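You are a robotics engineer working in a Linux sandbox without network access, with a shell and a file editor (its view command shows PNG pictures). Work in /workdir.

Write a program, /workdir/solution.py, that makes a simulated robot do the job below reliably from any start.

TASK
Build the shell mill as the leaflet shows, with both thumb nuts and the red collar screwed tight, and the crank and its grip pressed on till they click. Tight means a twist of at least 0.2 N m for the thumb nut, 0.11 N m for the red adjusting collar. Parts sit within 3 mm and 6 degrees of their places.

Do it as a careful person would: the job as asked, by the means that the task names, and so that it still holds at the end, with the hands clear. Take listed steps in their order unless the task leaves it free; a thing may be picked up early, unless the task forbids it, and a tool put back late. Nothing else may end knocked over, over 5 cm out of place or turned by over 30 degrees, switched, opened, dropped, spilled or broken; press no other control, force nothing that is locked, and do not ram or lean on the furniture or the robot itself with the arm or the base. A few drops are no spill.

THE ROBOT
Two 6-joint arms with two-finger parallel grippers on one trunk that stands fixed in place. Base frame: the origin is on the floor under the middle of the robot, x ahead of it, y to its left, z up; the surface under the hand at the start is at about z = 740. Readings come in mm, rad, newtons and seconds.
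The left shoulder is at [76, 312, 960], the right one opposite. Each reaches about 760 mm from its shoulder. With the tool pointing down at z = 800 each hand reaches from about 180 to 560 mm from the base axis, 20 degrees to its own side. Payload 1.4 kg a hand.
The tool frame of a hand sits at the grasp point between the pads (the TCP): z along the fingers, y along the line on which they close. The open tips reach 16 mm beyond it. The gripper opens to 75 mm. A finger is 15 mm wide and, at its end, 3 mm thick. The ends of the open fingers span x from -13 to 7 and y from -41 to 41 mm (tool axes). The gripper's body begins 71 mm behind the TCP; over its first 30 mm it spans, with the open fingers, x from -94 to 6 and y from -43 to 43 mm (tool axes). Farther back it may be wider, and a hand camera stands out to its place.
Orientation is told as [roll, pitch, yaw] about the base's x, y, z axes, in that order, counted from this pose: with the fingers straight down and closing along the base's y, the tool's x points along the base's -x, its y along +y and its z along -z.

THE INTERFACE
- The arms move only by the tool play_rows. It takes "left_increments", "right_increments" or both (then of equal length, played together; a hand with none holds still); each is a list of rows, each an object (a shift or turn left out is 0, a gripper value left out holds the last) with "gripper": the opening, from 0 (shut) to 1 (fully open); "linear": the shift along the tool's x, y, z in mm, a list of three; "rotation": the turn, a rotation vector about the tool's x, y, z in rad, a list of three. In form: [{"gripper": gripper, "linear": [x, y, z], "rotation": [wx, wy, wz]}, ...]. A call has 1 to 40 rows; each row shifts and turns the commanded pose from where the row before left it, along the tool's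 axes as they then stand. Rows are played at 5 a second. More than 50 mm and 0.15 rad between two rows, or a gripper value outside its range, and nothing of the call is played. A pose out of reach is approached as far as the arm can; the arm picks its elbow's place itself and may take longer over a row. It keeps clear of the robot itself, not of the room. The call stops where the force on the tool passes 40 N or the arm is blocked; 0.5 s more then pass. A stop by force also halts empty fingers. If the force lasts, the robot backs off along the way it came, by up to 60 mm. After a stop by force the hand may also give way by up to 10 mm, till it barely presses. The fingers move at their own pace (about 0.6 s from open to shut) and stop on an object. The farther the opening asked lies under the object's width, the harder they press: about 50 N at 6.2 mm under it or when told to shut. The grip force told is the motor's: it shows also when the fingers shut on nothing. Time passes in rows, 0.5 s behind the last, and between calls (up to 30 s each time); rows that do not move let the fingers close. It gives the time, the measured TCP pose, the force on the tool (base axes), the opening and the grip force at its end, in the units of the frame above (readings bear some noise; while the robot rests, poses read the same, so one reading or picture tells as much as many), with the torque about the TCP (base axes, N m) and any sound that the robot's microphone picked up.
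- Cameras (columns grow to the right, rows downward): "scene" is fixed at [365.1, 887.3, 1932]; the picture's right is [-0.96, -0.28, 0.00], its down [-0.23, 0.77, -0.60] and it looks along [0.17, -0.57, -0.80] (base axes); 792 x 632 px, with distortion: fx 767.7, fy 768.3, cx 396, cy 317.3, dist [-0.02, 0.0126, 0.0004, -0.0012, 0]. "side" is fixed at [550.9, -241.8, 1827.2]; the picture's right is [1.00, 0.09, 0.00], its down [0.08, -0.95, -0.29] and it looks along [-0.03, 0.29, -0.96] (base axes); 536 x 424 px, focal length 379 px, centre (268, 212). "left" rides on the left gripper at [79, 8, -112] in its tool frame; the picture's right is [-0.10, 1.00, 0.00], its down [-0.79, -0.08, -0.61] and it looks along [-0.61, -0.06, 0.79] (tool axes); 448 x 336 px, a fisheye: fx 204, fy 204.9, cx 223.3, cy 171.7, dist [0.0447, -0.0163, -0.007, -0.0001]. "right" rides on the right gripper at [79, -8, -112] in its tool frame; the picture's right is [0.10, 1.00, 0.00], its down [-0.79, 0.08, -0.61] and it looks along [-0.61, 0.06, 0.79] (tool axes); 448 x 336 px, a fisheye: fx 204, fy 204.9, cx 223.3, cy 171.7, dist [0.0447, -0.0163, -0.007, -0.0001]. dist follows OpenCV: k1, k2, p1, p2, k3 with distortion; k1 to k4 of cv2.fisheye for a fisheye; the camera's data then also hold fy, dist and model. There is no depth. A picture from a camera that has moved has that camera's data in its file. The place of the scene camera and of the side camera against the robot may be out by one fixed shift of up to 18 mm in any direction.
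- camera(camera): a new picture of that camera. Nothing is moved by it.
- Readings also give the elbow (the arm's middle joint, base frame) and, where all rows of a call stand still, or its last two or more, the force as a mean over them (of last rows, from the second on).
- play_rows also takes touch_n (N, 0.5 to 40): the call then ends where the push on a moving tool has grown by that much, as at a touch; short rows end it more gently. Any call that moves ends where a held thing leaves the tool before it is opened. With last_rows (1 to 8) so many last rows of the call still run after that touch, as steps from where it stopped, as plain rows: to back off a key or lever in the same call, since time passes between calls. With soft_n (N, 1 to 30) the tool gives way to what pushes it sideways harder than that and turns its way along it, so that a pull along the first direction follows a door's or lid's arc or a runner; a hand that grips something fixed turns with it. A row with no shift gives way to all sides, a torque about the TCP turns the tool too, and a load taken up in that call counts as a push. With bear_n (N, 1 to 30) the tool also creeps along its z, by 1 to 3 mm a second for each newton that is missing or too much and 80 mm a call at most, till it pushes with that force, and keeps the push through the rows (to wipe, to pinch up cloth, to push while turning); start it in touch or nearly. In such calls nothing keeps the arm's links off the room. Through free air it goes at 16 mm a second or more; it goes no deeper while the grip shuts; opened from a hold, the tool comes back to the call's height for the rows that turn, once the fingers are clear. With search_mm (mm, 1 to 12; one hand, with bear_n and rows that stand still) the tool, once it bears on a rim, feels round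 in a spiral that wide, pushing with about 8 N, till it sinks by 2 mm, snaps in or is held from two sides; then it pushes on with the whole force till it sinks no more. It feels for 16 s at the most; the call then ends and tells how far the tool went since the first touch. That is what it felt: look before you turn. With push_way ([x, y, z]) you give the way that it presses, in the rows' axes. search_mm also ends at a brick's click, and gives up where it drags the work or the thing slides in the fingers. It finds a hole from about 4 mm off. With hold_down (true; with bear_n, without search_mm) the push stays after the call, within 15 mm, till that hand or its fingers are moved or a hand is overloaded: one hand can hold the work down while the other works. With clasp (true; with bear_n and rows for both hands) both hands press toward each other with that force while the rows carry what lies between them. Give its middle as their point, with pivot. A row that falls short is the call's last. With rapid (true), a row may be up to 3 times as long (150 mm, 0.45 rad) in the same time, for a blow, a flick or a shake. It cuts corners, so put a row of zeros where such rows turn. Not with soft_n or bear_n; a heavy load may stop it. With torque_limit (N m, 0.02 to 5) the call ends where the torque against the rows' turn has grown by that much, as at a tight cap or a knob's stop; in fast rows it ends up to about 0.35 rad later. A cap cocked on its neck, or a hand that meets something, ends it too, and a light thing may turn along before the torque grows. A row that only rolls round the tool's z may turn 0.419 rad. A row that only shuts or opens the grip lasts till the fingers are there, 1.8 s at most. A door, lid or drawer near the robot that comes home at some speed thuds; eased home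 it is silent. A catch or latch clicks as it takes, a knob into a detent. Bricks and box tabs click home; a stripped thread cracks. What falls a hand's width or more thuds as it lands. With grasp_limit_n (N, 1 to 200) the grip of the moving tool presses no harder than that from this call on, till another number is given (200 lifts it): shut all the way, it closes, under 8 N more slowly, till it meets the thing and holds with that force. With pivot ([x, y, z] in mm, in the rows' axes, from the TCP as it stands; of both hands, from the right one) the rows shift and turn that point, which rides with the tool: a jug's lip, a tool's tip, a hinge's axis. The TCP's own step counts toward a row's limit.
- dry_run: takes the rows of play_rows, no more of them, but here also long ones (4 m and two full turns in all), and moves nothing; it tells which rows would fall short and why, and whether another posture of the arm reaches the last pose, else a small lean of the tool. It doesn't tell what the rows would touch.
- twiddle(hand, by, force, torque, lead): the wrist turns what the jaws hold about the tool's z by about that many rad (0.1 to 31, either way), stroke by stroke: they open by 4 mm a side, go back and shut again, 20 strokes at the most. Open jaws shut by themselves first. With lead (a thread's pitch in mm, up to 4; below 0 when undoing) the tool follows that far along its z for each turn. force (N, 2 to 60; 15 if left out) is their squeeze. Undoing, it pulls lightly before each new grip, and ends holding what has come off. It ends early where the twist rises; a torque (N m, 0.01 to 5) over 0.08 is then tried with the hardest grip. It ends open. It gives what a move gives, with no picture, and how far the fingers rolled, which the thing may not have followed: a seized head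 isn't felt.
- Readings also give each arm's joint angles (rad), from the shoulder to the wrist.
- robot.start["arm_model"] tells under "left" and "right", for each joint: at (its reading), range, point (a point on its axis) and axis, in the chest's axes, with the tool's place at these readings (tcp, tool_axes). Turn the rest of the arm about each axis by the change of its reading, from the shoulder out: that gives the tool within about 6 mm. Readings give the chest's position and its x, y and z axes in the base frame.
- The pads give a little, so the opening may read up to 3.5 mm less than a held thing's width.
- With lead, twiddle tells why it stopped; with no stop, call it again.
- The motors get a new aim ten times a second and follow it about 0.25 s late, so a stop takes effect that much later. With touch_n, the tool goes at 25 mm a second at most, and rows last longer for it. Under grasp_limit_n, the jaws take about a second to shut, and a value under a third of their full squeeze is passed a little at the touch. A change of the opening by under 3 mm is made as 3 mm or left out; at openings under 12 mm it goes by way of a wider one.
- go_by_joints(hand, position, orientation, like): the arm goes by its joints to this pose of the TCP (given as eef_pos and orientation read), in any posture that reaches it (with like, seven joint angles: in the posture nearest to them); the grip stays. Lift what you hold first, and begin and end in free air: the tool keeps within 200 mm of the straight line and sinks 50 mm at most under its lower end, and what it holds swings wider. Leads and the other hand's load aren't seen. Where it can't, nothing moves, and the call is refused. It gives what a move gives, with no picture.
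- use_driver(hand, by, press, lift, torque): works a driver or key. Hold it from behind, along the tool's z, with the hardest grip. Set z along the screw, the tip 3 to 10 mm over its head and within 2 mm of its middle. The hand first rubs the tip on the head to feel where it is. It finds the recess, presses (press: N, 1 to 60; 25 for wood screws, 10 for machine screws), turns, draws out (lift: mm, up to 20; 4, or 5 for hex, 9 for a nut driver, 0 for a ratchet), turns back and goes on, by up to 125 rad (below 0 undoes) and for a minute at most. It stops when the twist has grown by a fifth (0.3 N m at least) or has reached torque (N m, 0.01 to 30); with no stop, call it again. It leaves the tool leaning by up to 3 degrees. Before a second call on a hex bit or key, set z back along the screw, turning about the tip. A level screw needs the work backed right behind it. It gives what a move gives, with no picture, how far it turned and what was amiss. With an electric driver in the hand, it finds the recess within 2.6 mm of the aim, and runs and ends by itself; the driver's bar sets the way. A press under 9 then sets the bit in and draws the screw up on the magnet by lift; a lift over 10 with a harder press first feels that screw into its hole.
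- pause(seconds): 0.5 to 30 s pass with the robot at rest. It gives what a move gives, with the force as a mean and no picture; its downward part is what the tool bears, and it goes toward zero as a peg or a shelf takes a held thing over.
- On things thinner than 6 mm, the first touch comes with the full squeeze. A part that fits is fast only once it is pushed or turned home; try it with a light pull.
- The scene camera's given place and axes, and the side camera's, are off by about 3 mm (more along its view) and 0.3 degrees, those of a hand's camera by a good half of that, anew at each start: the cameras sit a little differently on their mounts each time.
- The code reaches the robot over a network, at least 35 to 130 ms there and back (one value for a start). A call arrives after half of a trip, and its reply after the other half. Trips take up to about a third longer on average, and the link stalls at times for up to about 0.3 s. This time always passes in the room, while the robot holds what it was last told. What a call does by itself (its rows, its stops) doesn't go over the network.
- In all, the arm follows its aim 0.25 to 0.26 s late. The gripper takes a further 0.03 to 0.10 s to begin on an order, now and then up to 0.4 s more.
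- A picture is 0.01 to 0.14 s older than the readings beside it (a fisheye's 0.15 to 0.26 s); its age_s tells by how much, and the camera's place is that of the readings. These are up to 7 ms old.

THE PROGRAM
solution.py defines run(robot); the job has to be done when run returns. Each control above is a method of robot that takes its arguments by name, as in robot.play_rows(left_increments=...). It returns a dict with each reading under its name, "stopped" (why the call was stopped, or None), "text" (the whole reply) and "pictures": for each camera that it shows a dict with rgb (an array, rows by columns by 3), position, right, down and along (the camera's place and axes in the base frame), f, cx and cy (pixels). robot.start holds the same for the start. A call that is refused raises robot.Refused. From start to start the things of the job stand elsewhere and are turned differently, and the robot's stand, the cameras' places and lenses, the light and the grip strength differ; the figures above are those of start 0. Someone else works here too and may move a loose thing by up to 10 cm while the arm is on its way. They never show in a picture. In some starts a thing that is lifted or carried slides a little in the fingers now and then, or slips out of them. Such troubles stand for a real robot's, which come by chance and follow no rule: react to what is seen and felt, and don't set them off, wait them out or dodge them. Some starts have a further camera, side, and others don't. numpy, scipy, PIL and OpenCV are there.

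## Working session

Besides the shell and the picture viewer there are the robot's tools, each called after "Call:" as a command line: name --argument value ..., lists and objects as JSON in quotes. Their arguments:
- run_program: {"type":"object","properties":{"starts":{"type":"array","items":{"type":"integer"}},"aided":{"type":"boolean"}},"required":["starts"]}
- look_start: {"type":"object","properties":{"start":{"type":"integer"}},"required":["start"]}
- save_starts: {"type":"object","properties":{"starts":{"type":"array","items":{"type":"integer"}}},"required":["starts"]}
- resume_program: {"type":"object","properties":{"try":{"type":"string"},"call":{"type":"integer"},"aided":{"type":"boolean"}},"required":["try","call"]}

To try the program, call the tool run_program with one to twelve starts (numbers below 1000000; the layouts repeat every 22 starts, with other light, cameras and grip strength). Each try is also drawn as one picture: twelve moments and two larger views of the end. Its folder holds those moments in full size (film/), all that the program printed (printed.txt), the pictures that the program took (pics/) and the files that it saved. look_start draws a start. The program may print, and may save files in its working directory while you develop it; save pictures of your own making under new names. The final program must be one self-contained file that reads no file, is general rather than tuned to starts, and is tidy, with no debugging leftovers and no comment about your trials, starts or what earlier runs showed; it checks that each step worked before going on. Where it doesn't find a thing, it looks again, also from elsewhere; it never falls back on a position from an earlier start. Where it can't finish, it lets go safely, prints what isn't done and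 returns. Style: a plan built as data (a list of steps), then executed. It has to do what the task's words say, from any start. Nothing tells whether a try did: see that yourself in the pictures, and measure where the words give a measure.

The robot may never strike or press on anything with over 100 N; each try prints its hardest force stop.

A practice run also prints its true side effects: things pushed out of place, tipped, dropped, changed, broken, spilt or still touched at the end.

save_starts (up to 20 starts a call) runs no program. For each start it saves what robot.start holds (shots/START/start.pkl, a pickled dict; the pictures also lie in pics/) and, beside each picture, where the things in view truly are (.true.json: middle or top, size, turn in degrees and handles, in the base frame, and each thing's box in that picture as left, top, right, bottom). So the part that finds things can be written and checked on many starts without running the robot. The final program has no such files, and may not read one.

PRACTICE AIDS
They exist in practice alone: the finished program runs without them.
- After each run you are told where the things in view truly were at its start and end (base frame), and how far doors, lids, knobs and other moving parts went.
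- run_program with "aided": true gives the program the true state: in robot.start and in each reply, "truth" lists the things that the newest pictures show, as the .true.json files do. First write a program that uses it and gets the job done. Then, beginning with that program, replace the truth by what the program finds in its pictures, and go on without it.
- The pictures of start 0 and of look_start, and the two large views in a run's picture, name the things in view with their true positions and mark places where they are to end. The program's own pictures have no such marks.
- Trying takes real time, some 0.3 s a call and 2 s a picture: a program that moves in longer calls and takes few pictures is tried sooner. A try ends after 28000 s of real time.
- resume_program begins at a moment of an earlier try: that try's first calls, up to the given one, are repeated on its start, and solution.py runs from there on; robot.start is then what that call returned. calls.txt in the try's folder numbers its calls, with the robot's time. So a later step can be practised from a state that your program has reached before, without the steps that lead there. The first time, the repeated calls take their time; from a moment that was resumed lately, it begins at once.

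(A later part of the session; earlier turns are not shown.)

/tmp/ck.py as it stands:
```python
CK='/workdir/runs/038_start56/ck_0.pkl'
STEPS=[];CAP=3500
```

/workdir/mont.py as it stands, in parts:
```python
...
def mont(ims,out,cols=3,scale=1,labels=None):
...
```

View /workdir/runs/048_start2020/film.png

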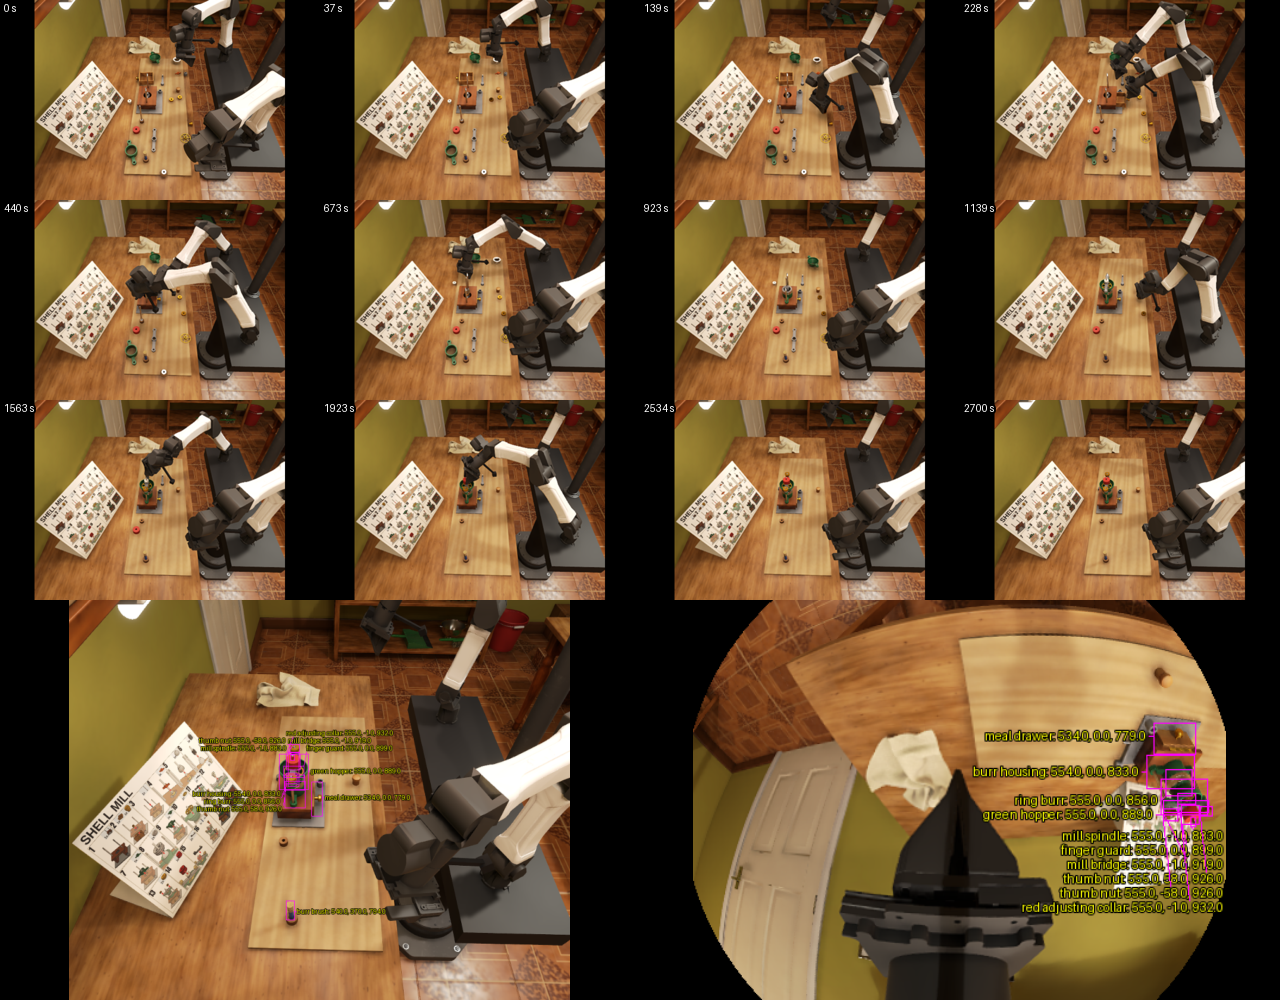

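```bash
cd /workdir && cat src/plan.py
```

```text
# ---------------------------------------------------------------- keeping clear, paths and viewpoints

PLATFORM = np.array([160.0, 435.0, 840.0])
SIDEWAYS = np.array([False, True, False])
AMPLE = 25.0
OVERSTRETCH = 6.0  # the cost of an arm so straight that its readings mislead
LINK_RADII = np.array([12, 12, 12, 17, 36, 42, 42, 45, 36, 36, 36, 45], float)
HAND_RADII = np.array([14, 25, 36, 40] * 2, float)
DETOURS = np.array([(40, 0), (0, 60), (90, 0), (50, 70), (150, 20), (110, 90), (40, 140), (215, 30), (190, 110),
                    (250, 90), (130, 190), (250, 190)])


def link_balls(hand, points, axes, tool):
    """Centres of the balls that cover the camera on its bar, the wrist and the forearm."""
    y = 8.0 * SIDE[hand]
    near = apply(tool, [(10, y / 2, -120), (35, y, -120), (60, y, -120), (84, y, -118), (-44, 0, -120), (-44, 0, -165)])
    elbow, wrist = points[..., 2:3, :], points[..., 3:4, :]
    motor = points[..., 4:5, :] + 50 * SIDE[hand] * axes[..., 4:5, :]
    return np.concatenate([near, motor, wrist + (elbow - wrist) * np.linspace(0, 1, 5)[:, None]], -2)


def hand_distance(points, gap):
    """How far points in the tool's frame lie from the fingers and the palm."""
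    beside = np.column_stack([points[:, 0], abs(points[:, 1]) - gap / 2, points[:, 2]])
    return np.minimum(FINGER.shape.distance(beside), PALM.solids[0].distance(points) - 3)


def platform_distance(points):
    """How far points lie from the platform that the arms stand on."""
    return norm(np.maximum(np.where(SIDEWAYS, abs(points), points) - PLATFORM, 0))


def strain(arm, joints):
    """A cost that grows as joints near their ends or the arm nears its full length."""
    motors = joints - arm.error["offset"]
    spare = np.minimum(np.minimum(motors - JOINT_LOW, JOINT_HIGH - motors).min(-1), 1.35 - abs(motors[..., 4] - 1.57))
    elbow = motors[..., 2] - FORE_ANGLE - 0.3
    spare, unsure = np.minimum(spare - 0.07, elbow), elbow < 3 * arm.wrist_offset
    return np.where(spare > 0, 2 * np.clip(1 - spare / 0.35, 0, 1) ** 2 + OVERSTRETCH * unsure, np.inf)


class Space:
    """What one arm has to keep clear of, as things stand now."""

    def __init__(self, world, arm, skip=(), other_joints=None):
        self.world, self.arm, other = world, arm, world.other(arm)
        self.held = arm.held if arm.held not in skip else None
        points = world.surfaces([*skip, arm.held])
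        cells = (points // 14) @ [1.0, 1e3, 1e6]
        self.points = points[np.argsort(cells)]
        _, self.firsts, self.counts = np.unique(np.sort(cells), return_index=True, return_counts=True)
        self.centres = (self.points[self.firsts] // 14 + 0.5) * 14
        self.tree = KDTree(points)
        hand = [(x, s * (other.gap / 2 + y), z) for s in (-1, 1)
                for x, y, z in ((0, 0, 5), (-12, 3, -18), (-25, 12, -55), (-65, 12, -72))]
        frames = other.frames(np.array([other.joints] if other_joints is None else other_joints))
        self.other = np.hstack([link_balls(other.name, *frames), apply(frames[2], hand)]).reshape(-1, 3)
        self.other_radii = np.resize(np.append(LINK_RADII, HAND_RADII), len(self.other))

    def link_room(self, joints, gaps):
        """The room round the camera and the arm's links, less the margin that they need."""
        arm = self.arm
        balls = link_balls(arm.name, *arm.frames(joints))
        bench = np.minimum(self.tree.query(balls, distance_upper_bound=80)[0], self.world.open_air(balls) + 3)
        points, axes, tool = frames_for(arm.name, joints - arm.error["offset"])
        ends = np.concatenate([link_balls(arm.name, points, axes, tool)[:, 3:8], tool[:, None, :3, 3]], 1)
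        sizes = np.append(LINK_RADII[3:8], 30.0)
        bounds = np.where(SIDEWAYS, np.multiply.outer(gaps / 2 + 24, FINGER_BOUNDS), FINGER_BOUNDS)
        platform = [platform_distance(ends) - sizes - 12, 4 * platform_distance(apply(tool, bounds) - 10 * UP) - 40]
        upper = points[:, 1:2] + (points[:, 2:3] - points[:, 1:2]) * np.linspace(-0.25, 1, 6)[:, None]
        own = norm(ends[:, :, None] - upper[:, None]).min(2) - sizes - 55
        apart = (cdist(balls.reshape(-1, 3), self.other) - self.other_radii).min(1).reshape(len(balls), -1)
        return np.column_stack([bench - LINK_RADII - 5, *platform, own, apart - LINK_RADII - 10]).min(1)

    def floor_room(self, tools, gaps):
        """The room under the fingers."""
        skin = apply(tools, FINGER_RIM)
        spread = (tools[:, :3, 1] * np.reshape(gaps, (-1, 1)) / 2)[:, None] + tools[:, None, :3, 1] * FINGER_RIM[:, 1:2]
        middle = skin - tools[:, None, :3, 1] * FINGER_RIM[:, 1:2]
        return np.minimum(self.world.open_air(middle + spread), self.world.open_air(middle - spread)).min(1)

    def nearest(self, frames, middle, radius, distance, enough):
        """For each frame, the least distance(points in the frame, its index) of any obstacle point."""
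        back, room = inverse(frames), np.full(len(frames), enough)
        index, cell = np.nonzero(cdist(apply(frames, [middle])[:, 0], self.centres) < radius + enough + 12)

        def measure(points):
            return distance(np.einsum("nij,nj->ni", back[index, :3, :3], points) + back[index, :3, 3], index)

        close = measure(self.centres[cell]) < enough + 12
        counts = self.counts[cell[close]]
        index = np.repeat(index[close], counts)
        members = np.repeat(self.firsts[cell[close]] - np.cumsum(counts) + counts, counts) + np.arange(counts.sum())
        np.minimum.at(room, index, measure(self.points[members]))
        return room

    def room(self, joints, gaps, enough=AMPLE, floor_worth=1.0):
        """The least room round the arm, the hand and what it holds, at each set of joint angles."""
        tools, gaps = self.arm.frames(joints)[2], np.broadcast_to(gaps, len(joints))
        apart = hand_distance(apply(inverse(tools), self.other).reshape(-1, 3), np.repeat(gaps, len(self.other)))
        rooms = [self.link_room(joints, gaps), self.floor_room(tools, gaps) * floor_worth,
                 (apart.reshape(len(tools), -1) - self.other_radii).min(1) - 5,
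                 self.nearest(tools, (-40, 0, -55), 100, lambda points, k: hand_distance(points, gaps[k]), enough)]
        if self.held:
            shape, places = self.held.shape, tools @ self.held.local
            around = self.nearest(places, shape.middle, shape.radius, lambda points, _: shape.distance(points), enough)
            rooms += [around, self.world.open_air(apply(places, shape.skin[::3])).min(1)]
        return np.nanmin(rooms, 0)

    def line(self, start, end, pace):
        """Joint angles from start to end that move the hand about pace millimetres each."""
        probes = apply(self.arm.frames(np.linspace(start, end, 5))[2], [(0, 0, 10), (80, 0, -115), (-44, 0, -170)])
        length = max(norm(np.diff(probes, axis=0)).sum(0).max(), 250 * abs(end - start).max())
        return np.linspace(start, end, 2 + int(length / pace))[1:]

    def detours(self, joints):
        """Poses higher up and nearer the shoulder than this one, as joint angles, the nearest first."""
        tool = self.arm.frames(joints)[2]
        inward = unit((SHOULDER[self.arm.name] - tool[:3, 3]) * [1, 1, 0])
        options = self.arm.joints_at(shifted(tool, DETOURS @ [UP, inward]))
        return [joints, *options[strain(self.arm, options) < OVERSTRETCH]]

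    def path(self, goal, pace, margin):
        """Joint angles for each row of a way to the goal's joint angles that keeps a margin of room, or None."""
        start, gap = self.arm.joints, self.arm.gap
        ends = self.room(np.array([start, goal]), gap)
        tips = self.arm.frames(np.array([start, goal]))[2][:, :3, 3]
        verdicts = {}

        def clear(a, b):
            key = a.tobytes() + b.tobytes()
            if key not in verdicts:
                joints = self.line(a, b, 14.0)
                needed = np.minimum((ends - 2 + 0.1 * cdist(self.arm.frames(joints)[2][:, :3, 3], tips)).min(1), margin)
                verdicts[key] = np.all(self.room(joints, gap, margin + 1.0) > needed)
            return verdicts[key]

        middles = [[]] + [[joints_for(self.arm.name, pose(attitude(0.0, 0.6), (x, y * SIDE[self.arm.name], 1030)))]
                          for x, y in ((380, 300), (400, 150))]
        routes = [[start, a, *middle, b, goal]
                  for a, b, middle in itertools.product(self.detours(start), self.detours(goal), middles)]
        for route in sorted(routes, key=lambda route: norm(np.diff(route, axis=0)).sum()):
            legs = [(a, b) for a, b in zip(route, route[1:]) if a is not b]
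            if all(clear(a, b) for a, b in legs[:1] + legs[:0:-1]):
                return np.vstack([self.line(a, b, pace) for a, b in legs])
        return None

    def viewpoints(self, points, cost, subject=None):
        """Clear joint angles from which the camera shows the points, the best by cost(eye - points) first."""
        arm, point = self.arm, points.mean(0)
        away = point - SHOULDER[arm.name]
        bearing, rise, distance, aside, dip = (grid.ravel() for grid in np.meshgrid(
            math.atan2(away[1], away[0]) + np.arange(-90, 91, 15) * DEGREE, np.arange(5, 80, 12) * DEGREE,
            [130.0, 155.0, 185.0, 225.0, 280.0, 340.0], [-0.6, 0.0, 0.6], [0.0, 0.27, 0.52]))
        offsets = distance[:, None] * swung(-swung(*np.eye(3)[:2], bearing)[0], UP, rise)[0]
        rotations = attitude(bearing + aside + 0.1 * SIDE[arm.name], 0.913 - rise + dip)
        tools = pose(rotations, point + offsets - rotations @ arm.mount[:3, 3])
        joints = arm.joints_at(tools)
        costs = cost(offsets) + 0.3 * strain(arm, joints) + 0.3 * abs(aside) + 0.1 * abs(joints[:, 5])
        costs = np.where((aside == 0) & (dip == 0), np.inf, costs + self.world.whims(len(costs)))
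        order = np.argsort(costs)[:np.isfinite(costs).sum()]
        clear = (index for batch in np.array_split(order, len(order) // 60 + 1) if len(batch)
                 for index in batch[self.room(joints[batch], arm.gap) > 20])
        other = self.world.other(arm)
        blockers = other.hand_at(other.tool) + [(body.shape, body.pose) for body in self.world.things
                                                if body not in (subject, arm.held, other.held)]

        def total(index):
            camera = tools[index] @ arm.mount
            shown = arm.lens.shows(arm.lens.pixels(apply(inverse(camera), points)), 20)
            shown &= unhidden(camera[:3, 3], points, blockers + arm.hand_at(tools[index]))
            return costs[index] - 4 * shown.mean()

        return joints[sorted(itertools.islice(clear, 60), key=total)]


# ---------------------------------------------------------------- choosing grasps

PITCHES = np.radians(sorted([*range(-180, 180, 10), *range(-35, 70, 10), 57.5]))
SPARE_GAP, FLOOR_WORTH = 14.0, 3.0


class Grasps:
    """All the ways to hold a kind of part; those that differ only by a likeness of the part share a family."""

    def __init__(self, kind):
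        rows = [(bite, tool) for bite in kind.bites for tool in bite.tools(
            *(grid.ravel() for grid in np.meshgrid(np.radians(bite.headings), PITCHES)))]
        self.bites, self.tools = [bite for bite, _ in rows], np.array([tool for _, tool in rows])
        self.widths, self.costs, grazes = np.array([(bite.width, bite.cost, bite.graze) for bite in self.bites]).T
        self.gaps = np.minimum(self.widths + SPARE_GAP, FULL_GAP)
        marks = (kind.likenesses[:, None] @ self.tools).reshape(-1, len(rows), 16) @ np.sqrt(np.arange(2.5, 18))
        _, firsts, self.family = np.unique(marks.min(0).round(6), return_index=True, return_inverse=True)
        rooms = np.array([hand_distance(apply(inverse(tool), kind.shape.skin), width + 3).min()
                          for tool, width in zip(self.tools[firsts], self.widths[firsts])])
        self.costs[rooms[self.family] + grazes < 1.2] = np.inf

    def by_family(self, costs):
        least = np.full(self.family.max() + 1, np.inf)
        np.minimum.at(least, self.family, costs)
        return least


@cache
def grasps_of(kind):
    return Grasps(kind)


@dataclass(eq=False)
class Stop:
    """Where a part is taken or left, the way there, from how far off it may slide there, and the push it needs."""
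    place: np.ndarray
    way: np.ndarray
    slack: float = 0.0
    push: float = 0.0
    cost: float = 0.0


@dataclass
class Move:
    """One pick and place: the tool in the part's frame, the next stop, the pose there, and how far short to let go."""
    arm: Arm
    bite: Bite
    grasp: np.ndarray
    stop: Stop
    place: np.ndarray
    short: float


class Router:
    """Finds the cheapest chain of picks and places that brings a part to one of some goals."""

    def __init__(self, world, body):
        self.world, self.body, self.grasps = world, body, grasps_of(body.kind)
        self.spaces = [Space(world, arm, [body], [world.other(arm).home]) for arm in world.arms.values()]
        self.costs, self.tables, self.shorts = {}, {}, {}

    def rough_costs(self, stop):
        """Rates each arm's grasps at a stop, leaving out the things round it."""
        tools = stop.place @ self.grasps.tools
        tried = np.flatnonzero(np.isfinite(self.grasps.costs) & (tools[:, 2, 2] < 0.2) & (abs(tools[:, 2, 1]) < 0.75))
        tried = tried[FLOOR_WORTH * self.spaces[0].floor_room(tools[tried], self.grasps.gaps[tried]) > 2.0]
        self.costs[stop] = np.full((2, len(tools)), np.inf)
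        for costs, space in zip(self.costs[stop], self.spaces):
            there, before = (space.arm.joints_at(shifted(tools[tried], share * stop.way)) for share in (0, 1))
            twist = 0.3 * (there[:, 4] - 1.57) ** 2 + 0.1 * there[:, 5] ** 2
            total = strain(space.arm, there) + strain(space.arm, before) + np.nan_to_num(twist)
            if stop.push:
                total += np.fmax(stop.push - space.arm.might(there), 0)
            costs[tried] = total + self.grasps.costs[tried] + stop.cost + self.world.whims(len(tried))
        self.tables[stop] = np.concatenate([self.grasps.by_family(costs) for costs in self.costs[stop]]) + 0.8

    def exact_costs(self, stop):
        """Adds what the lack of room round each grasp costs, and finds how near the stop each one gets."""
        length = norm(stop.way)
        offs = np.array([off for off in (0, 3, 6, 10, 16, 23, 31, 40, *range(50, 400, 12)) if off < length] + [length])
        offs = offs if stop.slack else np.append(offs[:-1:3], length)
        shifts, self.shorts[stop] = np.outer(offs, stop.way / length), np.zeros_like(self.costs[stop])
        skin = self.body.shape.skin[::1 + len(self.body.shape.skin) // 400]
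        for costs, shorts, space in zip(self.costs[stop], self.shorts[stop], self.spaces):
            tried = np.flatnonzero(np.isfinite(costs))
            for batch in np.array_split(tried, len(tried) // 30 + 1) if len(tried) else ():
                tools = shifted((stop.place @ self.grasps.tools[batch])[:, None], shifts).reshape(-1, 4, 4)
                gaps = np.repeat(self.grasps.gaps[batch], len(offs))
                room = space.room(space.arm.joints_at(tools), gaps, 10.0, FLOOR_WORTH)
                if not stop.slack:
                    points = apply(inverse(tools) @ stop.place, skin).reshape(-1, 3)
                    own = hand_distance(points, np.repeat(gaps, len(skin)))
                    room = np.minimum(room, 3 * own.reshape(len(tools), -1).min(1))
                room = np.minimum.accumulate(room.reshape(len(batch), -1)[:, ::-1], 1)[:, ::-1]
                extra = np.where((room > 2.0) & (offs <= stop.slack), 6 / np.maximum(room, 1) - 0.6 + offs / 8, np.inf)
                costs[batch] += extra.min(1)
                shorts[batch] = offs[extra.argmin(1)]
        self.tables[stop] = np.concatenate([self.grasps.by_family(costs) for costs in self.costs[stop]])

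    def hardship(self, place):
        """What the best grasp costs that lifts the part from a pose."""
        stop = Stop(place, UP * 32)
        self.rough_costs(stop)
        self.exact_costs(stop)
        return self.tables[stop].min()

    def chain(self, layers):
        """The cost of the best chain through one stop of each layer, its stops, and the holds between them."""
        reached, trail = np.zeros(len(layers[0])), []
        tables = [np.array([self.tables[stop] for stop in layer]) for layer in layers]
        for before, after in zip(tables, tables[1:]):
            taken = reached[:, None] + before
            left = taken.min(0) + after
            reached = left.min(1)
            trail.append((left.argmin(1), taken.argmin(0)))
        index, holds = [reached.argmin()], []
        for hold_for, stop_for in reversed(trail):
            holds.insert(0, hold_for[index[0]])
            index.insert(0, stop_for[holds[0]])
        return reached.min(), [layer[k] for layer, k in zip(layers, index)], holds

    def checked_chain(self, layers):
        for stop in itertools.chain(*layers):
            if stop not in self.tables:
                self.rough_costs(stop)
        for _ in range(25 + 10 * self.world.setbacks):
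            cost, stops, holds = self.chain(layers)
            unchecked = [stop for stop in (stops[0], *stops[::-1]) if stop not in self.shorts]
            if cost == np.inf or not unchecked:
                return cost + 4 * len(holds), stops, holds
            self.exact_costs(unchecked[0])
        return np.inf, [], []

    def first_move(self, start, goals, halts):
        """The first move of the best chain; halts() gives the stops where the part may be put down on the way."""
        best = self.checked_chain([[start], goals])
        between_stops = halts() if best[0] > 13 else []
        for count in (1, 2, 3):
            if between_stops and best[0] > 6 + 7 * count:
                longer = self.checked_chain([[start], *[between_stops] * count, goals])
                best = longer if longer[0] < best[0] else best
        cost, stops, holds = best
        if cost == np.inf:
            raise Setback(f"no grasp brings the {self.body.name} to its place")
        side, family = divmod(holds[0], len(self.tables[start]) // 2)
        take, leave = (np.where(self.grasps.family == family, self.costs[stop][side], np.inf).argmin()
                       for stop in stops[:2])
        place = stops[1].place @ self.grasps.tools[leave] @ inverse(self.grasps.tools[take])
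        print(f"  route {self.body.name} cost {cost:.1f} n {len(holds)} checked {len(self.shorts)}")  #DEV
        return Move(self.spaces[side].arm, self.grasps.bites[take], self.grasps.tools[take], stops[1], place,
                    self.shorts[stops[1]][side, leave])
```

```bash
cd /workdir && cat src/job.py
```

```text
# ---------------------------------------------------------------- looking and handling

SURVEY = ((-165, 75), (-165, 230), (-165, 400), (20, 400), (20, 230), (105, 20))
SURE_FIND = 0.45


def lean_of(place):
    return math.acos(np.clip(place[2, 2], -1, 1)) / DEGREE


def tipping_of(kind, place):
    """By how many degrees a part tips over at least when it is let go in a pose."""
    return min(abs(lean_of(rest) - lean_of(place)) for rest in kind.rests)


class Bench(World):
    """Moves the arms about the bench, finds the parts, picks them up and puts them down."""

    def travel(self, arm, goals):
        """Goes by the roomiest way to one of the goals (joint angles); after repeated setbacks a tight one will do."""
        for margin, goal in itertools.product((18, 10, 5, 2, 0, -2)[:4 + self.setbacks // 2], goals):
            pace = np.clip(4 + 2 * margin, 8, 25 if arm.held else 40)
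            path = Space(self, arm).path(goal, pace, margin) if np.isfinite(goal).all() else None
            if path is not None:
                arm.arrive(path)
                return
        raise Setback(f"the {arm.name} arm finds no clear way")

    def park(self, arm):
        if abs(arm.joints - arm.home).max() > 0.15:
            self.travel(arm, [arm.home])

    def shut_jaws(self, arm):
        """Shuts the empty jaws, which then hide less from the camera; first leaves whatever is between them."""
        if arm.gap > 5:
            if Space(self, arm).room(np.tile(arm.joints, (6, 1)), np.linspace(0, arm.gap, 6)).min() < 8:
                self.park(arm)
            arm.set_gap(0.0)

    def view(self, arm, points, cost, subject=None):
        """Looks at points from the best place that the arm's camera can get to."""
        self.park(self.other(arm))
        self.travel(arm, Space(self, arm).viewpoints(np.array(points), cost, subject)[:6])
        return self.look(arm.name, skip=[subject])

    def nearer_arm(self, point):
        return min(self.arms.values(), key=lambda arm: norm(point - SHOULDER[arm.name]))

    def get_bearings(self):
        """Finds the mill, and learns from a few looks at it how each arm differs from its readings."""
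        fixed = [name for name in self.cameras if name not in self.arms]
        for name in (*fixed, *self.arms):
            fit, place = self.find_mill(self.snap(name))
            if fit > 0.5:
                break
        else:
            raise Setback("the mill's base isn't to be seen")
        for body in (self.mill, self.plank, self.sockets):
            body.put(place)
        for name, spot in HOLDERS.items():
            self.parts[name].put(place @ pose(position=spot), tilt=1.0, level=0.5, height=0.1)
        for arm in self.arms.values():
            arm.arrive(Space(self, arm).line(arm.joints, arm.home, 40.0))
        for name in fixed:
            self.look(name)
        for arm in self.arms.values():
            back = unit((SHOULDER[arm.name] - self.mill.middle) * [1, 1, 0])
            for swing, reach, rise in ((0.0, 250, 250), (-0.4, 170, 190), (0.35, 230, 120)):
                wish = yawed(swing * SIDE[arm.name]) @ back * reach + UP * rise
                view = self.view(arm, [self.mill.middle], lambda offsets: norm(offsets - wish) / 50, self.plank)
                self.lock([view], arm.fingers)
            arm.set_gap(0.0)

    def overview(self, arm, point, swing=0.0):
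        """A view of a point on the bench, taken from high enough to pass over anything that lies there."""
        wish = yawed(swing) @ unit((SHOULDER[arm.name] - point) * [1, 1, 0]) * 110 + UP * 250
        x, y, _ = apply(inverse(self.mill.pose), point)
        if x > PLATE[1, 0] and abs(y) < PLATE[1, 1]:
            wish = yawed(swing / 2) @ [-30, SIDE[arm.name] * 200, 230]
        return self.view(arm, [point], lambda offsets: norm(offsets - wish) / 50 + 10 * (offsets[:, 2] < 205))

    def survey(self):
        return [self.overview(arm, apply(self.plank.pose, [x, SIDE[arm.name] * y, 0]))
                for arm in reversed(self.arms.values()) for x, y in SURVEY]

    def close_ups(self, body, count):
        """Near views of a part from directions that differ well."""
        arm, views = self.nearer_arm(body.middle), []
        points = apply(body.pose, body.shape.skin[::1 + len(body.shape.skin) // 20])
        self.shut_jaws(arm)

        def cost(offsets):
            alike = sum(np.exp(4 * (unit(offsets) @ unit(view.pose[:3, 3] - body.middle) - 1)) for view in views)
            return abs(norm(offsets) - 100 - 1.5 * body.shape.radius) / 50 + 3 * alike - unit(offsets)[:, 2]

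        for _ in range(count):
            views.append(self.view(arm, points, cost, body))
        return views

    def find_parts(self, bodies, views, sure=np.inf):
        """Finds parts in views, and looks closer at all but those that stand upright and score as sure."""
        studied = {}
        for _ in range(4):
            for body in bodies:
                body.put(None)
            Finder(self, views).find(bodies)
            print("found", *(f"{b.name}:{b.score:.2f}" + (f"(t{lean_of(b.pose):.0f})" if b.known and lean_of(b.pose) > 2 else "") for b in bodies))  #DEV
            bodies = [body for body in bodies if not body.known or body.score < sure or lean_of(body.pose) > 8]
            fresh = [body for body in bodies if body.known and norm(body.middle - studied.get(body, np.inf)) > 25]
            if not fresh:
                break
            for body in sorted(fresh, key=lambda body: -body.middle[1]):
                studied[body] = body.middle
                views = views + self.close_ups(body, 3)

    def take_stock(self):
        views = self.survey()
        self.leaflet = Finder(self, views).leaflet()
        self.find_parts([body for body in self.parts.values() if not body.known], views, SURE_FIND)

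    def prepare(self):
        self.get_bearings()
        self.take_stock()

    def unsettle(self):
        """Allows for a small slide of the mill on its board."""
        self.mill.doubt(level=0.8, yaw=0.4)

    def check_mill(self, views):
        """Makes sure that the views show the mill where it is believed to be; if not, finds it anew."""
        if max(view.supports.get(self.mill, 0.0) for view in views) < SUPPORTED:
            before = self.mill.pose
            for spread in (8.0, 25.0, 45.0):
                self.mill.put(before, level=spread, yaw=spread / 3)
                if self.lock(views, [self.mill])[self.mill] > 0.38:
                    raise Setback("the mill has been moved")
            self.mill.put(before, level=1.0, yaw=0.5)

    def seek(self, body):
        """Finds a part that isn't where it was believed to be: first near there, then all over the bench."""
        body.put(None)
        views = []
        if body.last_seen is not None:
            point = np.append(body.last_seen[:2], self.plank.pose[2, 3])
            views = [self.overview(self.nearer_arm(point), point, swing) for swing in (-0.8, 0.8)]
            self.find_parts([body], views)
        if not body.known or body.score < SURE_FIND:
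            body.put(None)
            self.find_parts([body], views + self.survey())
        if not body.known:
            raise Setback(f"the {body.name} isn't to be seen")

    def confirm(self, body):
        """Makes sure by a near view where a loose part lies."""
        for least in (0.3, 0.18):
            if not (body.known and body.score):
                self.seek(body)
            views = self.close_ups(body, 1)
            body.doubt(level=1.0, yaw=2.0, tilt=1.5 * (body.name in HOLDERS))
            body.score = self.lock(views, [body])[body]
            print("  confirm", body.name, round(body.score, 2))  #DEV
            if body.score > least:
                return
            body.put(None)
        raise Setback(f"the {body.name} isn't where it seemed to be")

    def free_spots(self, body, keep_clear=()):
        """The roomiest spots of the board for a part, and a tree of all that is in the way on it."""
        radius, spots = body.shape.radius, []
        others = np.vstack([self.surfaces([body]), *keep_clear])
        grid = apply(self.plank.pose, lattice(BOARD[0] + radius + 4, BOARD[1] - radius - 4, 10).reshape(-1, 3))
        tree = KDTree(others[:, :2])
        merit = np.minimum(tree.query(grid[:, :2])[0] - radius, 70) - 0.02 * norm(grid - body.middle)
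        while len(spots) < 12 and merit.max() > -30:
            spots.append(grid[merit.argmax()])
            merit[norm(grid - spots[-1]) < 70] = -np.inf
        return spots, tree

    def halts(self, body, rests, keep_clear=()):
        """Stops on free spots of the board."""
        (spots, tree), shape, stops = self.free_spots(body, keep_clear), body.shape, []
        for spot, rest in itertools.product(spots, rests):
            repeats = body.kind.repeats if abs(rest[2, 2]) > 0.99 else 1
            for yaw in np.radians(np.arange(0, 360 / repeats, 30) if repeats else [0]):
                place = pose(yawed(yaw) @ rest, spot) @ pose(position=-shape.middle)
                skin = apply(place, shape.skin)
                if tree.query(skin[::3, :2])[0].min() > 10:
                    cost = lean_of(place) / 180 + tipping_of(body.kind, place) / 5
                    stops.append(Stop(shifted(place, UP * (spot[2] - skin[:, 2].min())), UP * 30, cost=cost))
        return stops

    def reach_for(self, arm, body, grasp, width):
        """Brings the open jaws round a part from above."""
        self.park(self.other(arm))
        arm.set_gap(width + SPARE_GAP)
        tips = apply(body.pose @ grasp, FINGER_RIM)[:, 2].min()
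        over = min(apply(body.pose, body.shape.skin)[:, 2].max() - tips, 90) + 12
        self.travel(arm, [arm.joints_at(shifted(body.pose @ grasp, UP * over))])
        for height, pace in ((8, 8.0), (0, 3.0)):
            support = self.lock([self.look(arm.name, skip=[body])], [body])[body]
            print(f"  hover {support:.2f}")  #DEV
            if height and support < 0.35 * min(body.score, 0.6):
                raise Setback(f"the {body.name} has been moved")
            arm.glide(shifted(body.pose @ grasp, UP * height), pace)
        for _ in range(2):
            miss = (inverse(body.pose @ grasp) @ arm.tool)[:3, 3]
            print("  grasp miss", arm.tool[:3, :3] @ miss)  #DEV
            if norm(miss[::2]) < 1.5:
                break
            arm.glide(body.pose @ grasp, pace=3.0)

    def grip(self, arm, body, grasp, bite):
        """Shuts the jaws, which centre the part and turn it square to themselves."""
        arm.set_gap(0.0, grasp_limit_n=FULL_SQUEEZE)
        print("  gap", arm.gap, bite.width, arm.reply[arm.name + "_finger_force"])  #DEV
        if not -min(4.5, 0.7 * bite.width) < arm.gap - bite.width < 2:
            raise Setback(f"the jaws didn't close on the {body.name} as planned")
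        body.hand_to(arm)
        arm.hold(body)
        flat = len(bite.headings) < 3
        self.belief.loosen(body.slot, np.array([0.05, 0.012, 0.05 * flat + 0.01, 0.4, 3.0, 0.4]))
        point, across = apply(body.local, bite.point), (body.local @ grasp)[:3, 1]
        link = np.hstack([spin(np.eye(3), apply(body.local, body.pivot), point), slide(np.eye(3))])
        axes = np.eye(3)[::2] if flat else unit(np.cross(body.local[:3, 2], [0, 1, 0]))[None]
        self.belief.measure(self.belief.widen(body.slot, np.vstack([link[4], axes @ link[:3]])),
                            [-point[1], *axes @ np.cross(across, [0, 1, 0])], [0.3] + [0.01] * len(axes))

    def take(self, body, move):
        self.reach_for(move.arm, body, move.grasp, move.bite.width)
        self.grip(move.arm, body, move.grasp, move.bite)

    def track(self, arm, views):
        """Finds how the held part sits in the jaws, also if it has slid."""
        body = arm.held
        for shift, angle in ((0.5, 0.015), (5.0, 0.17)):
            before = body.local
            self.belief.loosen(body.slot, np.array([angle / 5, angle, angle / 5, shift, shift / 10, shift]))
            support = self.lock(views, [body])[body]
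            slid = norm(apply(body.local, body.pivot) - apply(before, body.pivot))
            swing = norm(turn_vector(inverse(before) @ body.local))
            print(f"  track {support:.2f} slid {slid:.1f} {swing / DEGREE:.1f}" + " WIDE" * (shift > 1))  #DEV
            if support > SUPPORTED and slid < 1.5 and swing < 0.03:
                break

    def steer(self, arm, place, **options):
        arm.glide(place @ inverse(arm.held.local), **options)

    def carry(self, arm, place):
        self.travel(arm, [arm.joints_at(place @ inverse(arm.held.local))])

    def let_go(self, arm, way):
        """Opens the jaws and draws the hand away."""
        if arm.held:
            arm.held.hand_to(None)
            arm.hold(None)
        goal = shifted(arm.tool, way)
        arm.set_gap(arm.gap + SPARE_GAP)
        arm.glide(goal)

    def put_down(self, arm, place):
        body = arm.held
        self.carry(arm, shifted(place, UP * 25))
        self.track(arm, [self.look(arm.name)])
        self.steer(arm, shifted(place, UP * 6))
        self.steer(arm, shifted(place, -UP), pace=2.0, free=False)
        self.let_go(arm, UP * 35)
        body.put(place, level=2.5, yaw=5.0, tilt=0.3 + lean_of(place) / 30, height=0.3)
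        if tipping_of(body.kind, place) > 4:
            body.put(None)
        self.look(arm.name)

    def set_aside(self, arm):
        """Puts the held part down on a free spot, as nearly upright as the hold allows."""
        body, space = arm.held, Space(self, arm, [arm.held])
        spots, tree = self.free_spots(body)
        headings, pitches = (grid.ravel() * DEGREE for grid in np.meshgrid(range(-90, 91, 15), range(-30, 90, 2)))
        places = pose(attitude(headings, pitches) @ body.local[:3, :3]) @ pose(position=-body.pivot)
        skin = body.shape.skin[ConvexHull(body.shape.skin).vertices]
        places = shifted(places, -UP * apply(places, skin)[..., 2].min(1, keepdims=True))
        places = shifted(places, np.array(spots)[:, None]).reshape(-1, 4, 4)
        joints = [arm.joints_at(shifted(places, UP * height) @ inverse(body.local)) for height in (0, 35)]
        costs = strain(arm, joints[0]) + strain(arm, joints[1]) + 10 * np.arccos(np.clip(places[:, 2, 2], -1, 1))
        tried = np.argsort(costs)[:np.isfinite(costs).sum()]
        for index in tried[space.link_room(joints[0][tried], np.full(len(tried), arm.gap)) > 5][:400]:
            lift = max(0.0, 2 - space.floor_room(arm.frames(joints[0][[index]])[2], arm.gap)[0])
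            if (lift < 8 and tree.query(apply(places[index], skin)[:, :2])[0].min() > 10
                    and space.room(joints[0][[index]], arm.gap + SPARE_GAP, floor_worth=np.nan)[0] > 5):
                return self.put_down(arm, shifted(places[index], UP * lift))
        raise Setback(f"there is no place to put the {body.name} down")

    def headroom(self, body, place):
        """How far a part has to rise from a pose to be clear of all that stands under it or reaches through it."""
        others, own = self.surfaces([body]), apply(place, [body.pivot, *body.shape.skin])
        under = KDTree(own[:, :2]).query(others[:, :2], distance_upper_bound=8)[0] < 8
        return others[under, 2].max(initial=0.0) + 14 - own[:, 2].min()

    def next_move(self, body, start, goals, keep_clear):
        """The first move toward the goals; failing that, one that tips the part over toward upright."""
        router, lean = Router(self, body), lean_of(body.pose)
        rests = [rest for rest in body.kind.rests if lean_of(rest) < lean + 15]
        halts = partial(self.halts, body, rests, keep_clear)
        try:
            return router.first_move(start, goals, halts)
        except Setback:
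            tipped = [turn([0, -angle * DEGREE, 0]) @ rest for rest in rests for angle in (40, 55, 70, 85)
                      if lean_of(rest) > max(angle, lean - 15)]
            if not tipped:
                raise
            return router.first_move(start, self.halts(body, tipped, keep_clear), halts)

    def fetch(self, body, goals, keep_clear=()):
        """Takes a part in a hold that suits one of the goals, putting it down on the way if need be."""
        for _ in range(6):
            self.confirm(body)
            start = Stop(body.pose, UP * max(32.0, self.headroom(body, body.pose)))
            try:
                move = self.next_move(body, start, goals, keep_clear)
                self.take(body, move)
            except Setback:
                if body.middle[2] < self.plank.pose[2, 3] + 35:
                    body.score = 0.0  # it may lie otherwise than it seemed to, so it is to be found anew
                raise
            move.arm.glide(shifted(move.arm.tool, start.way))
            self.track(move.arm, [self.look(move.arm.name)])
            if move.stop in goals:
                return move
            self.put_down(move.arm, move.place)
        raise Setback(f"the {body.name} can't be turned the right way")

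    def move_to_free_spot(self, body, keep_clear=()):
        move = self.fetch(body, self.halts(body, body.kind.rests[:1], keep_clear), keep_clear)
        self.put_down(move.arm, move.place)

    def clear_way(self, body, places):
        """Moves the other loose parts out of the room that a part takes up in these poses."""
        swept = apply(places, body.shape.skin).reshape(-1, 3)
        for part in self.parts.values():
            if part is not body and part.known and KDTree(swept).query(apply(part.pose, part.shape.skin))[0].min() < 12:
                self.move_to_free_spot(part, [swept])
        return swept

    def free_hands(self):
        """Puts down what is still held and parks the arms."""
        for arm in sorted(self.arms.values(), key=lambda arm: (bool(arm.held), arm.gap)):
            if arm.held:
                self.track(arm, [self.look(arm.name)])
                self.set_aside(arm)
            elif arm.gap > 2:
                arm.set_gap(arm.gap + SPARE_GAP / 2)
            self.park(arm)
```

```bash
cd /workdir && ls runs/048_start2020/pics/*.png | sed 's/.*\///' | sort -n | awk -F_ '$1>1180' | tr '\n' ' '; cat mont.py; P=runs/048_start2020/pics; python3 mont.py 4 1 $(ls $P/*.png | awk -F/ '{split($NF,a,"_"); if (a[1]>=1402 && a[1]<=1428) print a[1], $0}' | sort -n | cut -d' ' -f2)
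```

```text
1182_left.png 1183_right.png 1186_left.png 1187_right.png 1192_left.png 1193_right.png 1197_left.png 1199_left.png 1204_left.png 1217_left.png 1226_left.png 1234_left.png 1241_left.png 1256_left.png 1259_right.png 1262_right.png 1264_right.png 1268_right.png 1275_right.png 1277_right.png 1279_right.png 1282_right.png 1284_right.png 1286_right.png 1288_right.png 1293_right.png 1295_right.png 1297_right.png 1299_right.png 1301_right.png 1303_right.png 1305_right.png 1309_right.png 1311_right.png 1313_right.png 1315_right.png 1317_right.png 1319_right.png 1321_right.png 1326_right.png 1328_right.png 1330_right.png 1332_right.png 1334_right.png 1336_right.png 1338_right.png 1340_right.png 1342_right.png 1344_right.png 1346_right.png 1348_right.png 1351_left.png 1353_left.png 1355_left.png 1357_left.png 1359_left.png 1361_left.png 1364_right.png 1366_right.png 1369_right.png 1371_right.png 1375_right.png 1377_right.png 1379_right.png 1381_right.png 1383_right.png 1385_right.png 1387_right.png 1391_right.png 1393_right.png 1395_right.png 1397_right.png 1399_right.png 1401_right.png 1403_right.png 1408_right.png 1410_right.png 1412_right.png 1414_right.png 1416_right.png 1418_right.png 1420_right.png 1422_right.png 1424_right.png 1426_right.png 1428_right.png 1430_right.png 1432_right.png 1436_right.png 1438_right.png 1440_right.png 1442_right.png 1444_right.png 1446_right.png 1448_right.png 1453_right.png 1455_right.png 1457_right.png 1459_right.png 1461_right.png 1463_right.png 1465_right.png 1469_right.png 1471_right.png 1473_right.png 1475_right.png 1477_right.png 1479_right.png 1481_right.png 1485_right.png 1487_right.png 1489_right.png 1491_right.png 1494_right.png 1496_right.png 1498_right.png import cv2,sys,numpy as np,glob
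def mont(ims,out,cols=3,scale=1,labels=None):
    ims=[cv2.imread(i) if isinstance(i,str) else i for i in ims]
    ims=[cv2.resize(i,None,fx=scale,fy=scale,interpolation=cv2.INTER_CUBIC if scale>1 else cv2.INTER_AREA) for i in ims]
    h=max(i.shape[0] for i in ims);w=max(i.shape[1] for i in ims)
    cols=min(cols,len(ims))
    M=np.zeros((h*((len(ims)+cols-1)//cols),w*cols,3),np.uint8)
    for k,i in enumerate(ims):
        M[k//cols*h:k//cols*h+i.shape[0],k%cols*w:k%cols*w+i.shape[1]]=i
        if labels: cv2.putText(M,str(labels[k]),(k%cols*w+3,k//cols*h+14),0,.5,(0,255,255),1,cv2.LINE_AA)
    cv2.imwrite(out,M)
if __name__=='__main__':
    f=sys.argv[3:]
    mont(f,'v/a.jpg',int(sys.argv[1]),float(sys.argv[2]),[x.split('/')[-1][:-4] for x in f])
```

View /workdir/v/a.jpg

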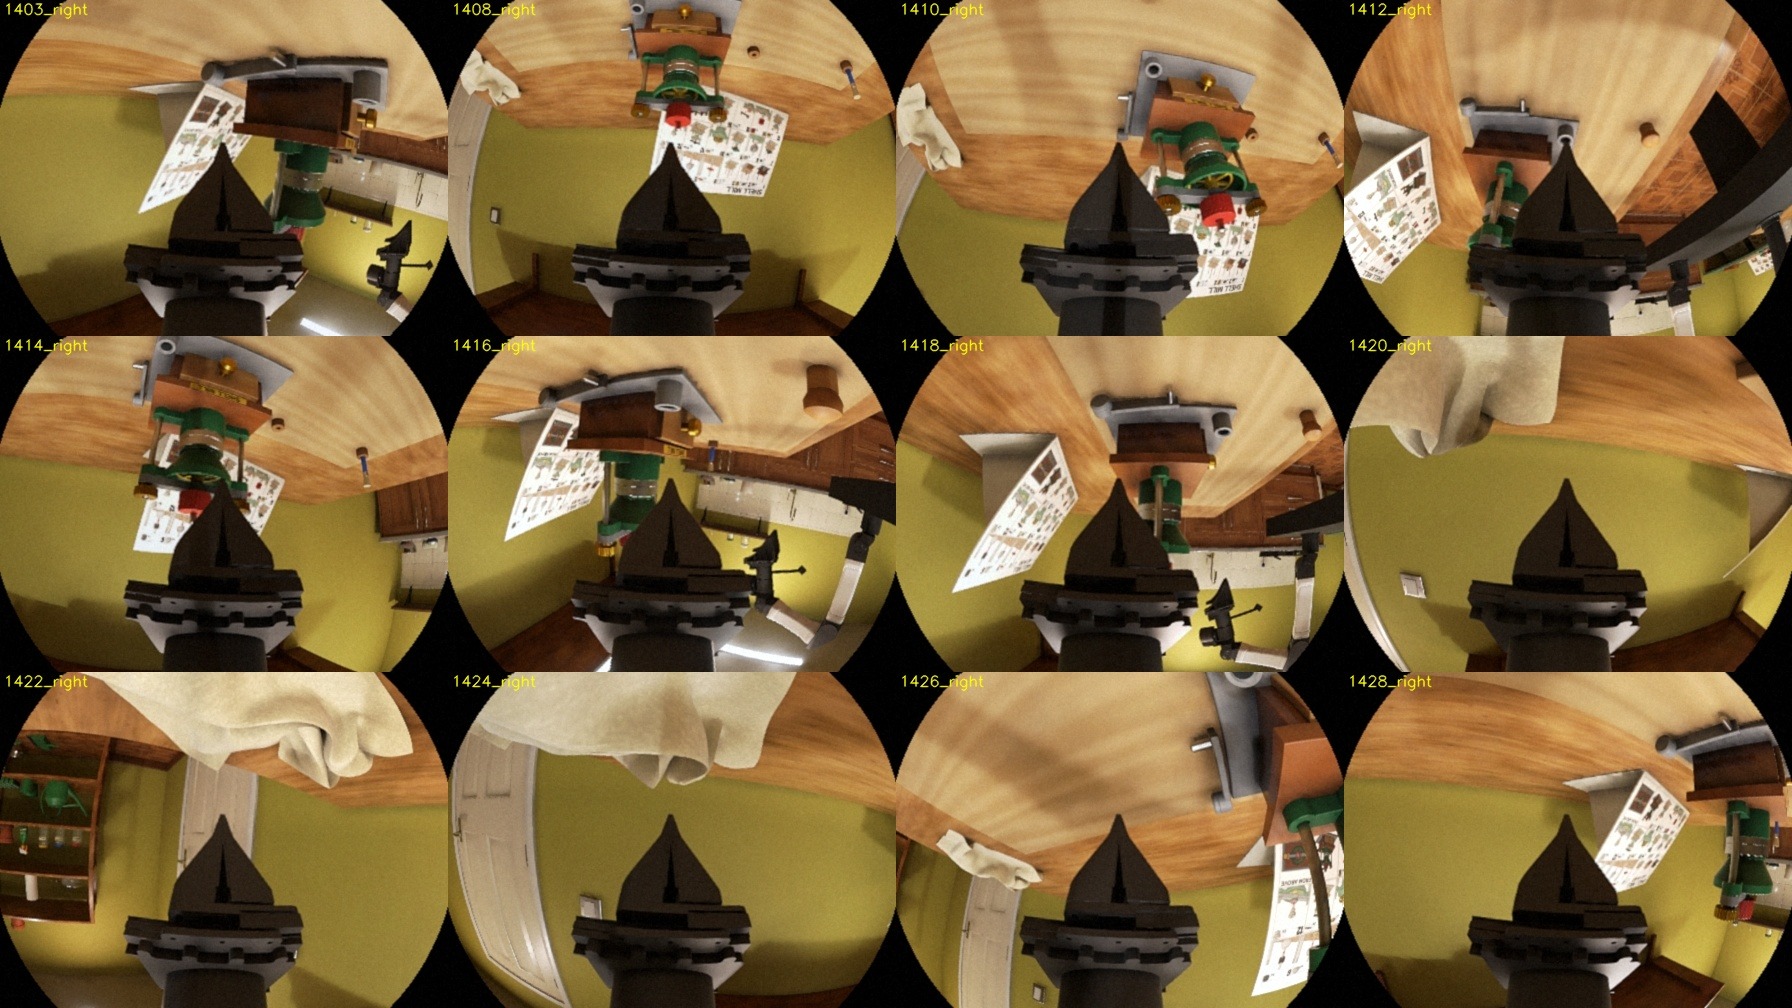

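```bash
cd /workdir && python3 - <<'P'
import cv2
from mont import mont
P='runs/048_start2020/pics/'
def c(n,x,y,h=70):
    i=cv2.imread(P+n+'.png');i=cv2.copyMakeBorder(i,100,100,100,100,0);return i[y+100-h:y+100+h,x+100-h:x+100+h][::-1,::-1].copy()
mont([c('1403_right',250,70),c('1416_right',125,55),c('1418_right',240,65),c('1426_right',320,100)],'v/a.jpg',4,3)
P
sed -n 1170,1215p runs/048_start2020/calls.txt | cut -c1-120; cat exp6.py; cat go.sh; cat exp11.py
```

```text
1170 1927.4 s play_rows
1171 1928.9 s play_rows
1172 1930.4 s play_rows
1173 1932.6 s play_rows
1174 1935.2 s play_rows
1175 1935.6 s camera
1176 1937.5 s play_rows
1177 1938.9 s play_rows
1178 1940.3 s play_rows
1179 1941.7 s play_rows
1180 1942.8 s play_rows
1181 1944.8 s play_rows
1182 1946.3 s play_rows
1183 1947.3 s play_rows
1184 1948.3 s play_rows
1185 1949.3 s play_rows
1186 1950.3 s play_rows
1187 1951.1 s play_rows
1188 1952.1 s play_rows
1189 1953.5 s play_rows
1190 1953.9 s camera
1191 1958.4 s play_rows
1192 1961.7 s play_rows
1193 1962.1 s camera
1194 1963.9 s play_rows
1195 1967.0 s play_rows
1196 1967.4 s camera
1197 1969.0 s play_rows
1198 1969.4 s camera
1199 1970.6 s play_rows
1200 1971.6 s play_rows
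1201 1973.4 s play_rows
1202 1973.8 s camera
1203 1976.7 s play_rows
1204 1977.7 s play_rows
1205 1978.7 s play_rows
1206 1982.2 s play_rows
1207 1983.2 s play_rows
1208 1986.4 s play_rows
1209 1986.8 s camera
1210 1989.3 s play_rows
1211 1989.7 s camera
1212 1997.4 s play_rows
1213 1997.9 s camera
1214 2000.6 s play_rows
1215 2006.2 s play_rows
NAMES=[k for k in KINDS if k!='nut']+['left nut','right nut']
class Cap(Exception): pass
def trouble_log(w):
    import sys
    print('   at',' '.join(f'{f.name}' for f in traceback.extract_tb(sys.exc_info()[2])[2:]))
    checkpoint(w,f'f{NC[0]}')
    if max(a.reply['t'] for a in w.arms.values())>CAP: raise Cap()
def run(robot):
    w=begin(robot,Fitter,NAMES,CK)
    try:
        if CK or persevere(w,w.prepare,lambda:None):
            for i in STEPS:
                s=PLAN[i];FOCUS[0]=s.part;checkpoint(w,str(i))
                if not persevere(w,lambda:w.perform(s),lambda:w.recover(s)):
                    print('GAVE UP',s.part)
                    if not persevere(w,w.free_hands,lambda:None) or s.part not in('drawer','brush','guard','sweeper','worm','top'): break
            persevere(w,w.free_hands,lambda:None)
    except Exception: print('CRASH',traceback.format_exc()[-900:])
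    checkpoint(w,'end');finish()
#!/bin/sh
# go.sh exp.py "steps" cap [run tag]: dev build, optionally resuming from a checkpoint
cd /workdir
if [ -n "$4" ]; then d=runs/$4; echo "CK='/workdir/$d/ck_$5.pkl'" > /tmp/ck.py; python3 -c "import pickle;print('$d call',pickle.load(open('$d/ck_$5.pkl','rb'))['call'])"; else echo "CK=None" > /tmp/ck.py; fi
echo "STEPS=$2;CAP=$3" >> /tmp/ck.py
./mk.sh dev.py /tmp/ck.py $1
NAMES=[k for k in KINDS if k!='nut']+['left nut','right nut']
def trouble_log(w): pass
def run(robot):
    w=begin(robot,Fitter,NAMES,CK);arm=w.arms['left'];FOCUS[0]='foot'
    try:
        w.shut_jaws(arm);w.park(w.arms['right'])
        G=shifted(pose(attitude(-0.7,0.3),(0,w.mill.pose[1,3]+230,930)),np.outer(np.arange(400,750,.5),[1,0,0]))
        Q=arm.joints_at(G);e=np.nan_to_num(Q[:,2]-FORE_ANGLE)
        for k,want in enumerate((1.3,.9,.7,.6,.5,.4,.3,.5,.7,1.3,.55,1.3,.45,1.3,.35)):
            i=abs(e-want).argmin()
            try: arm.glide(G[i],pace=5 if k<9 else 35,free=False) if k else w.travel(arm,[Q[i]])
            except Setback as x: print(x)
            v=w.snap('left');r=arm.reply
            print(want,arm.motors,r['left_wrist_force'])
    except Exception: print('CRASH',traceback.format_exc()[-900:])
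    finish()
```

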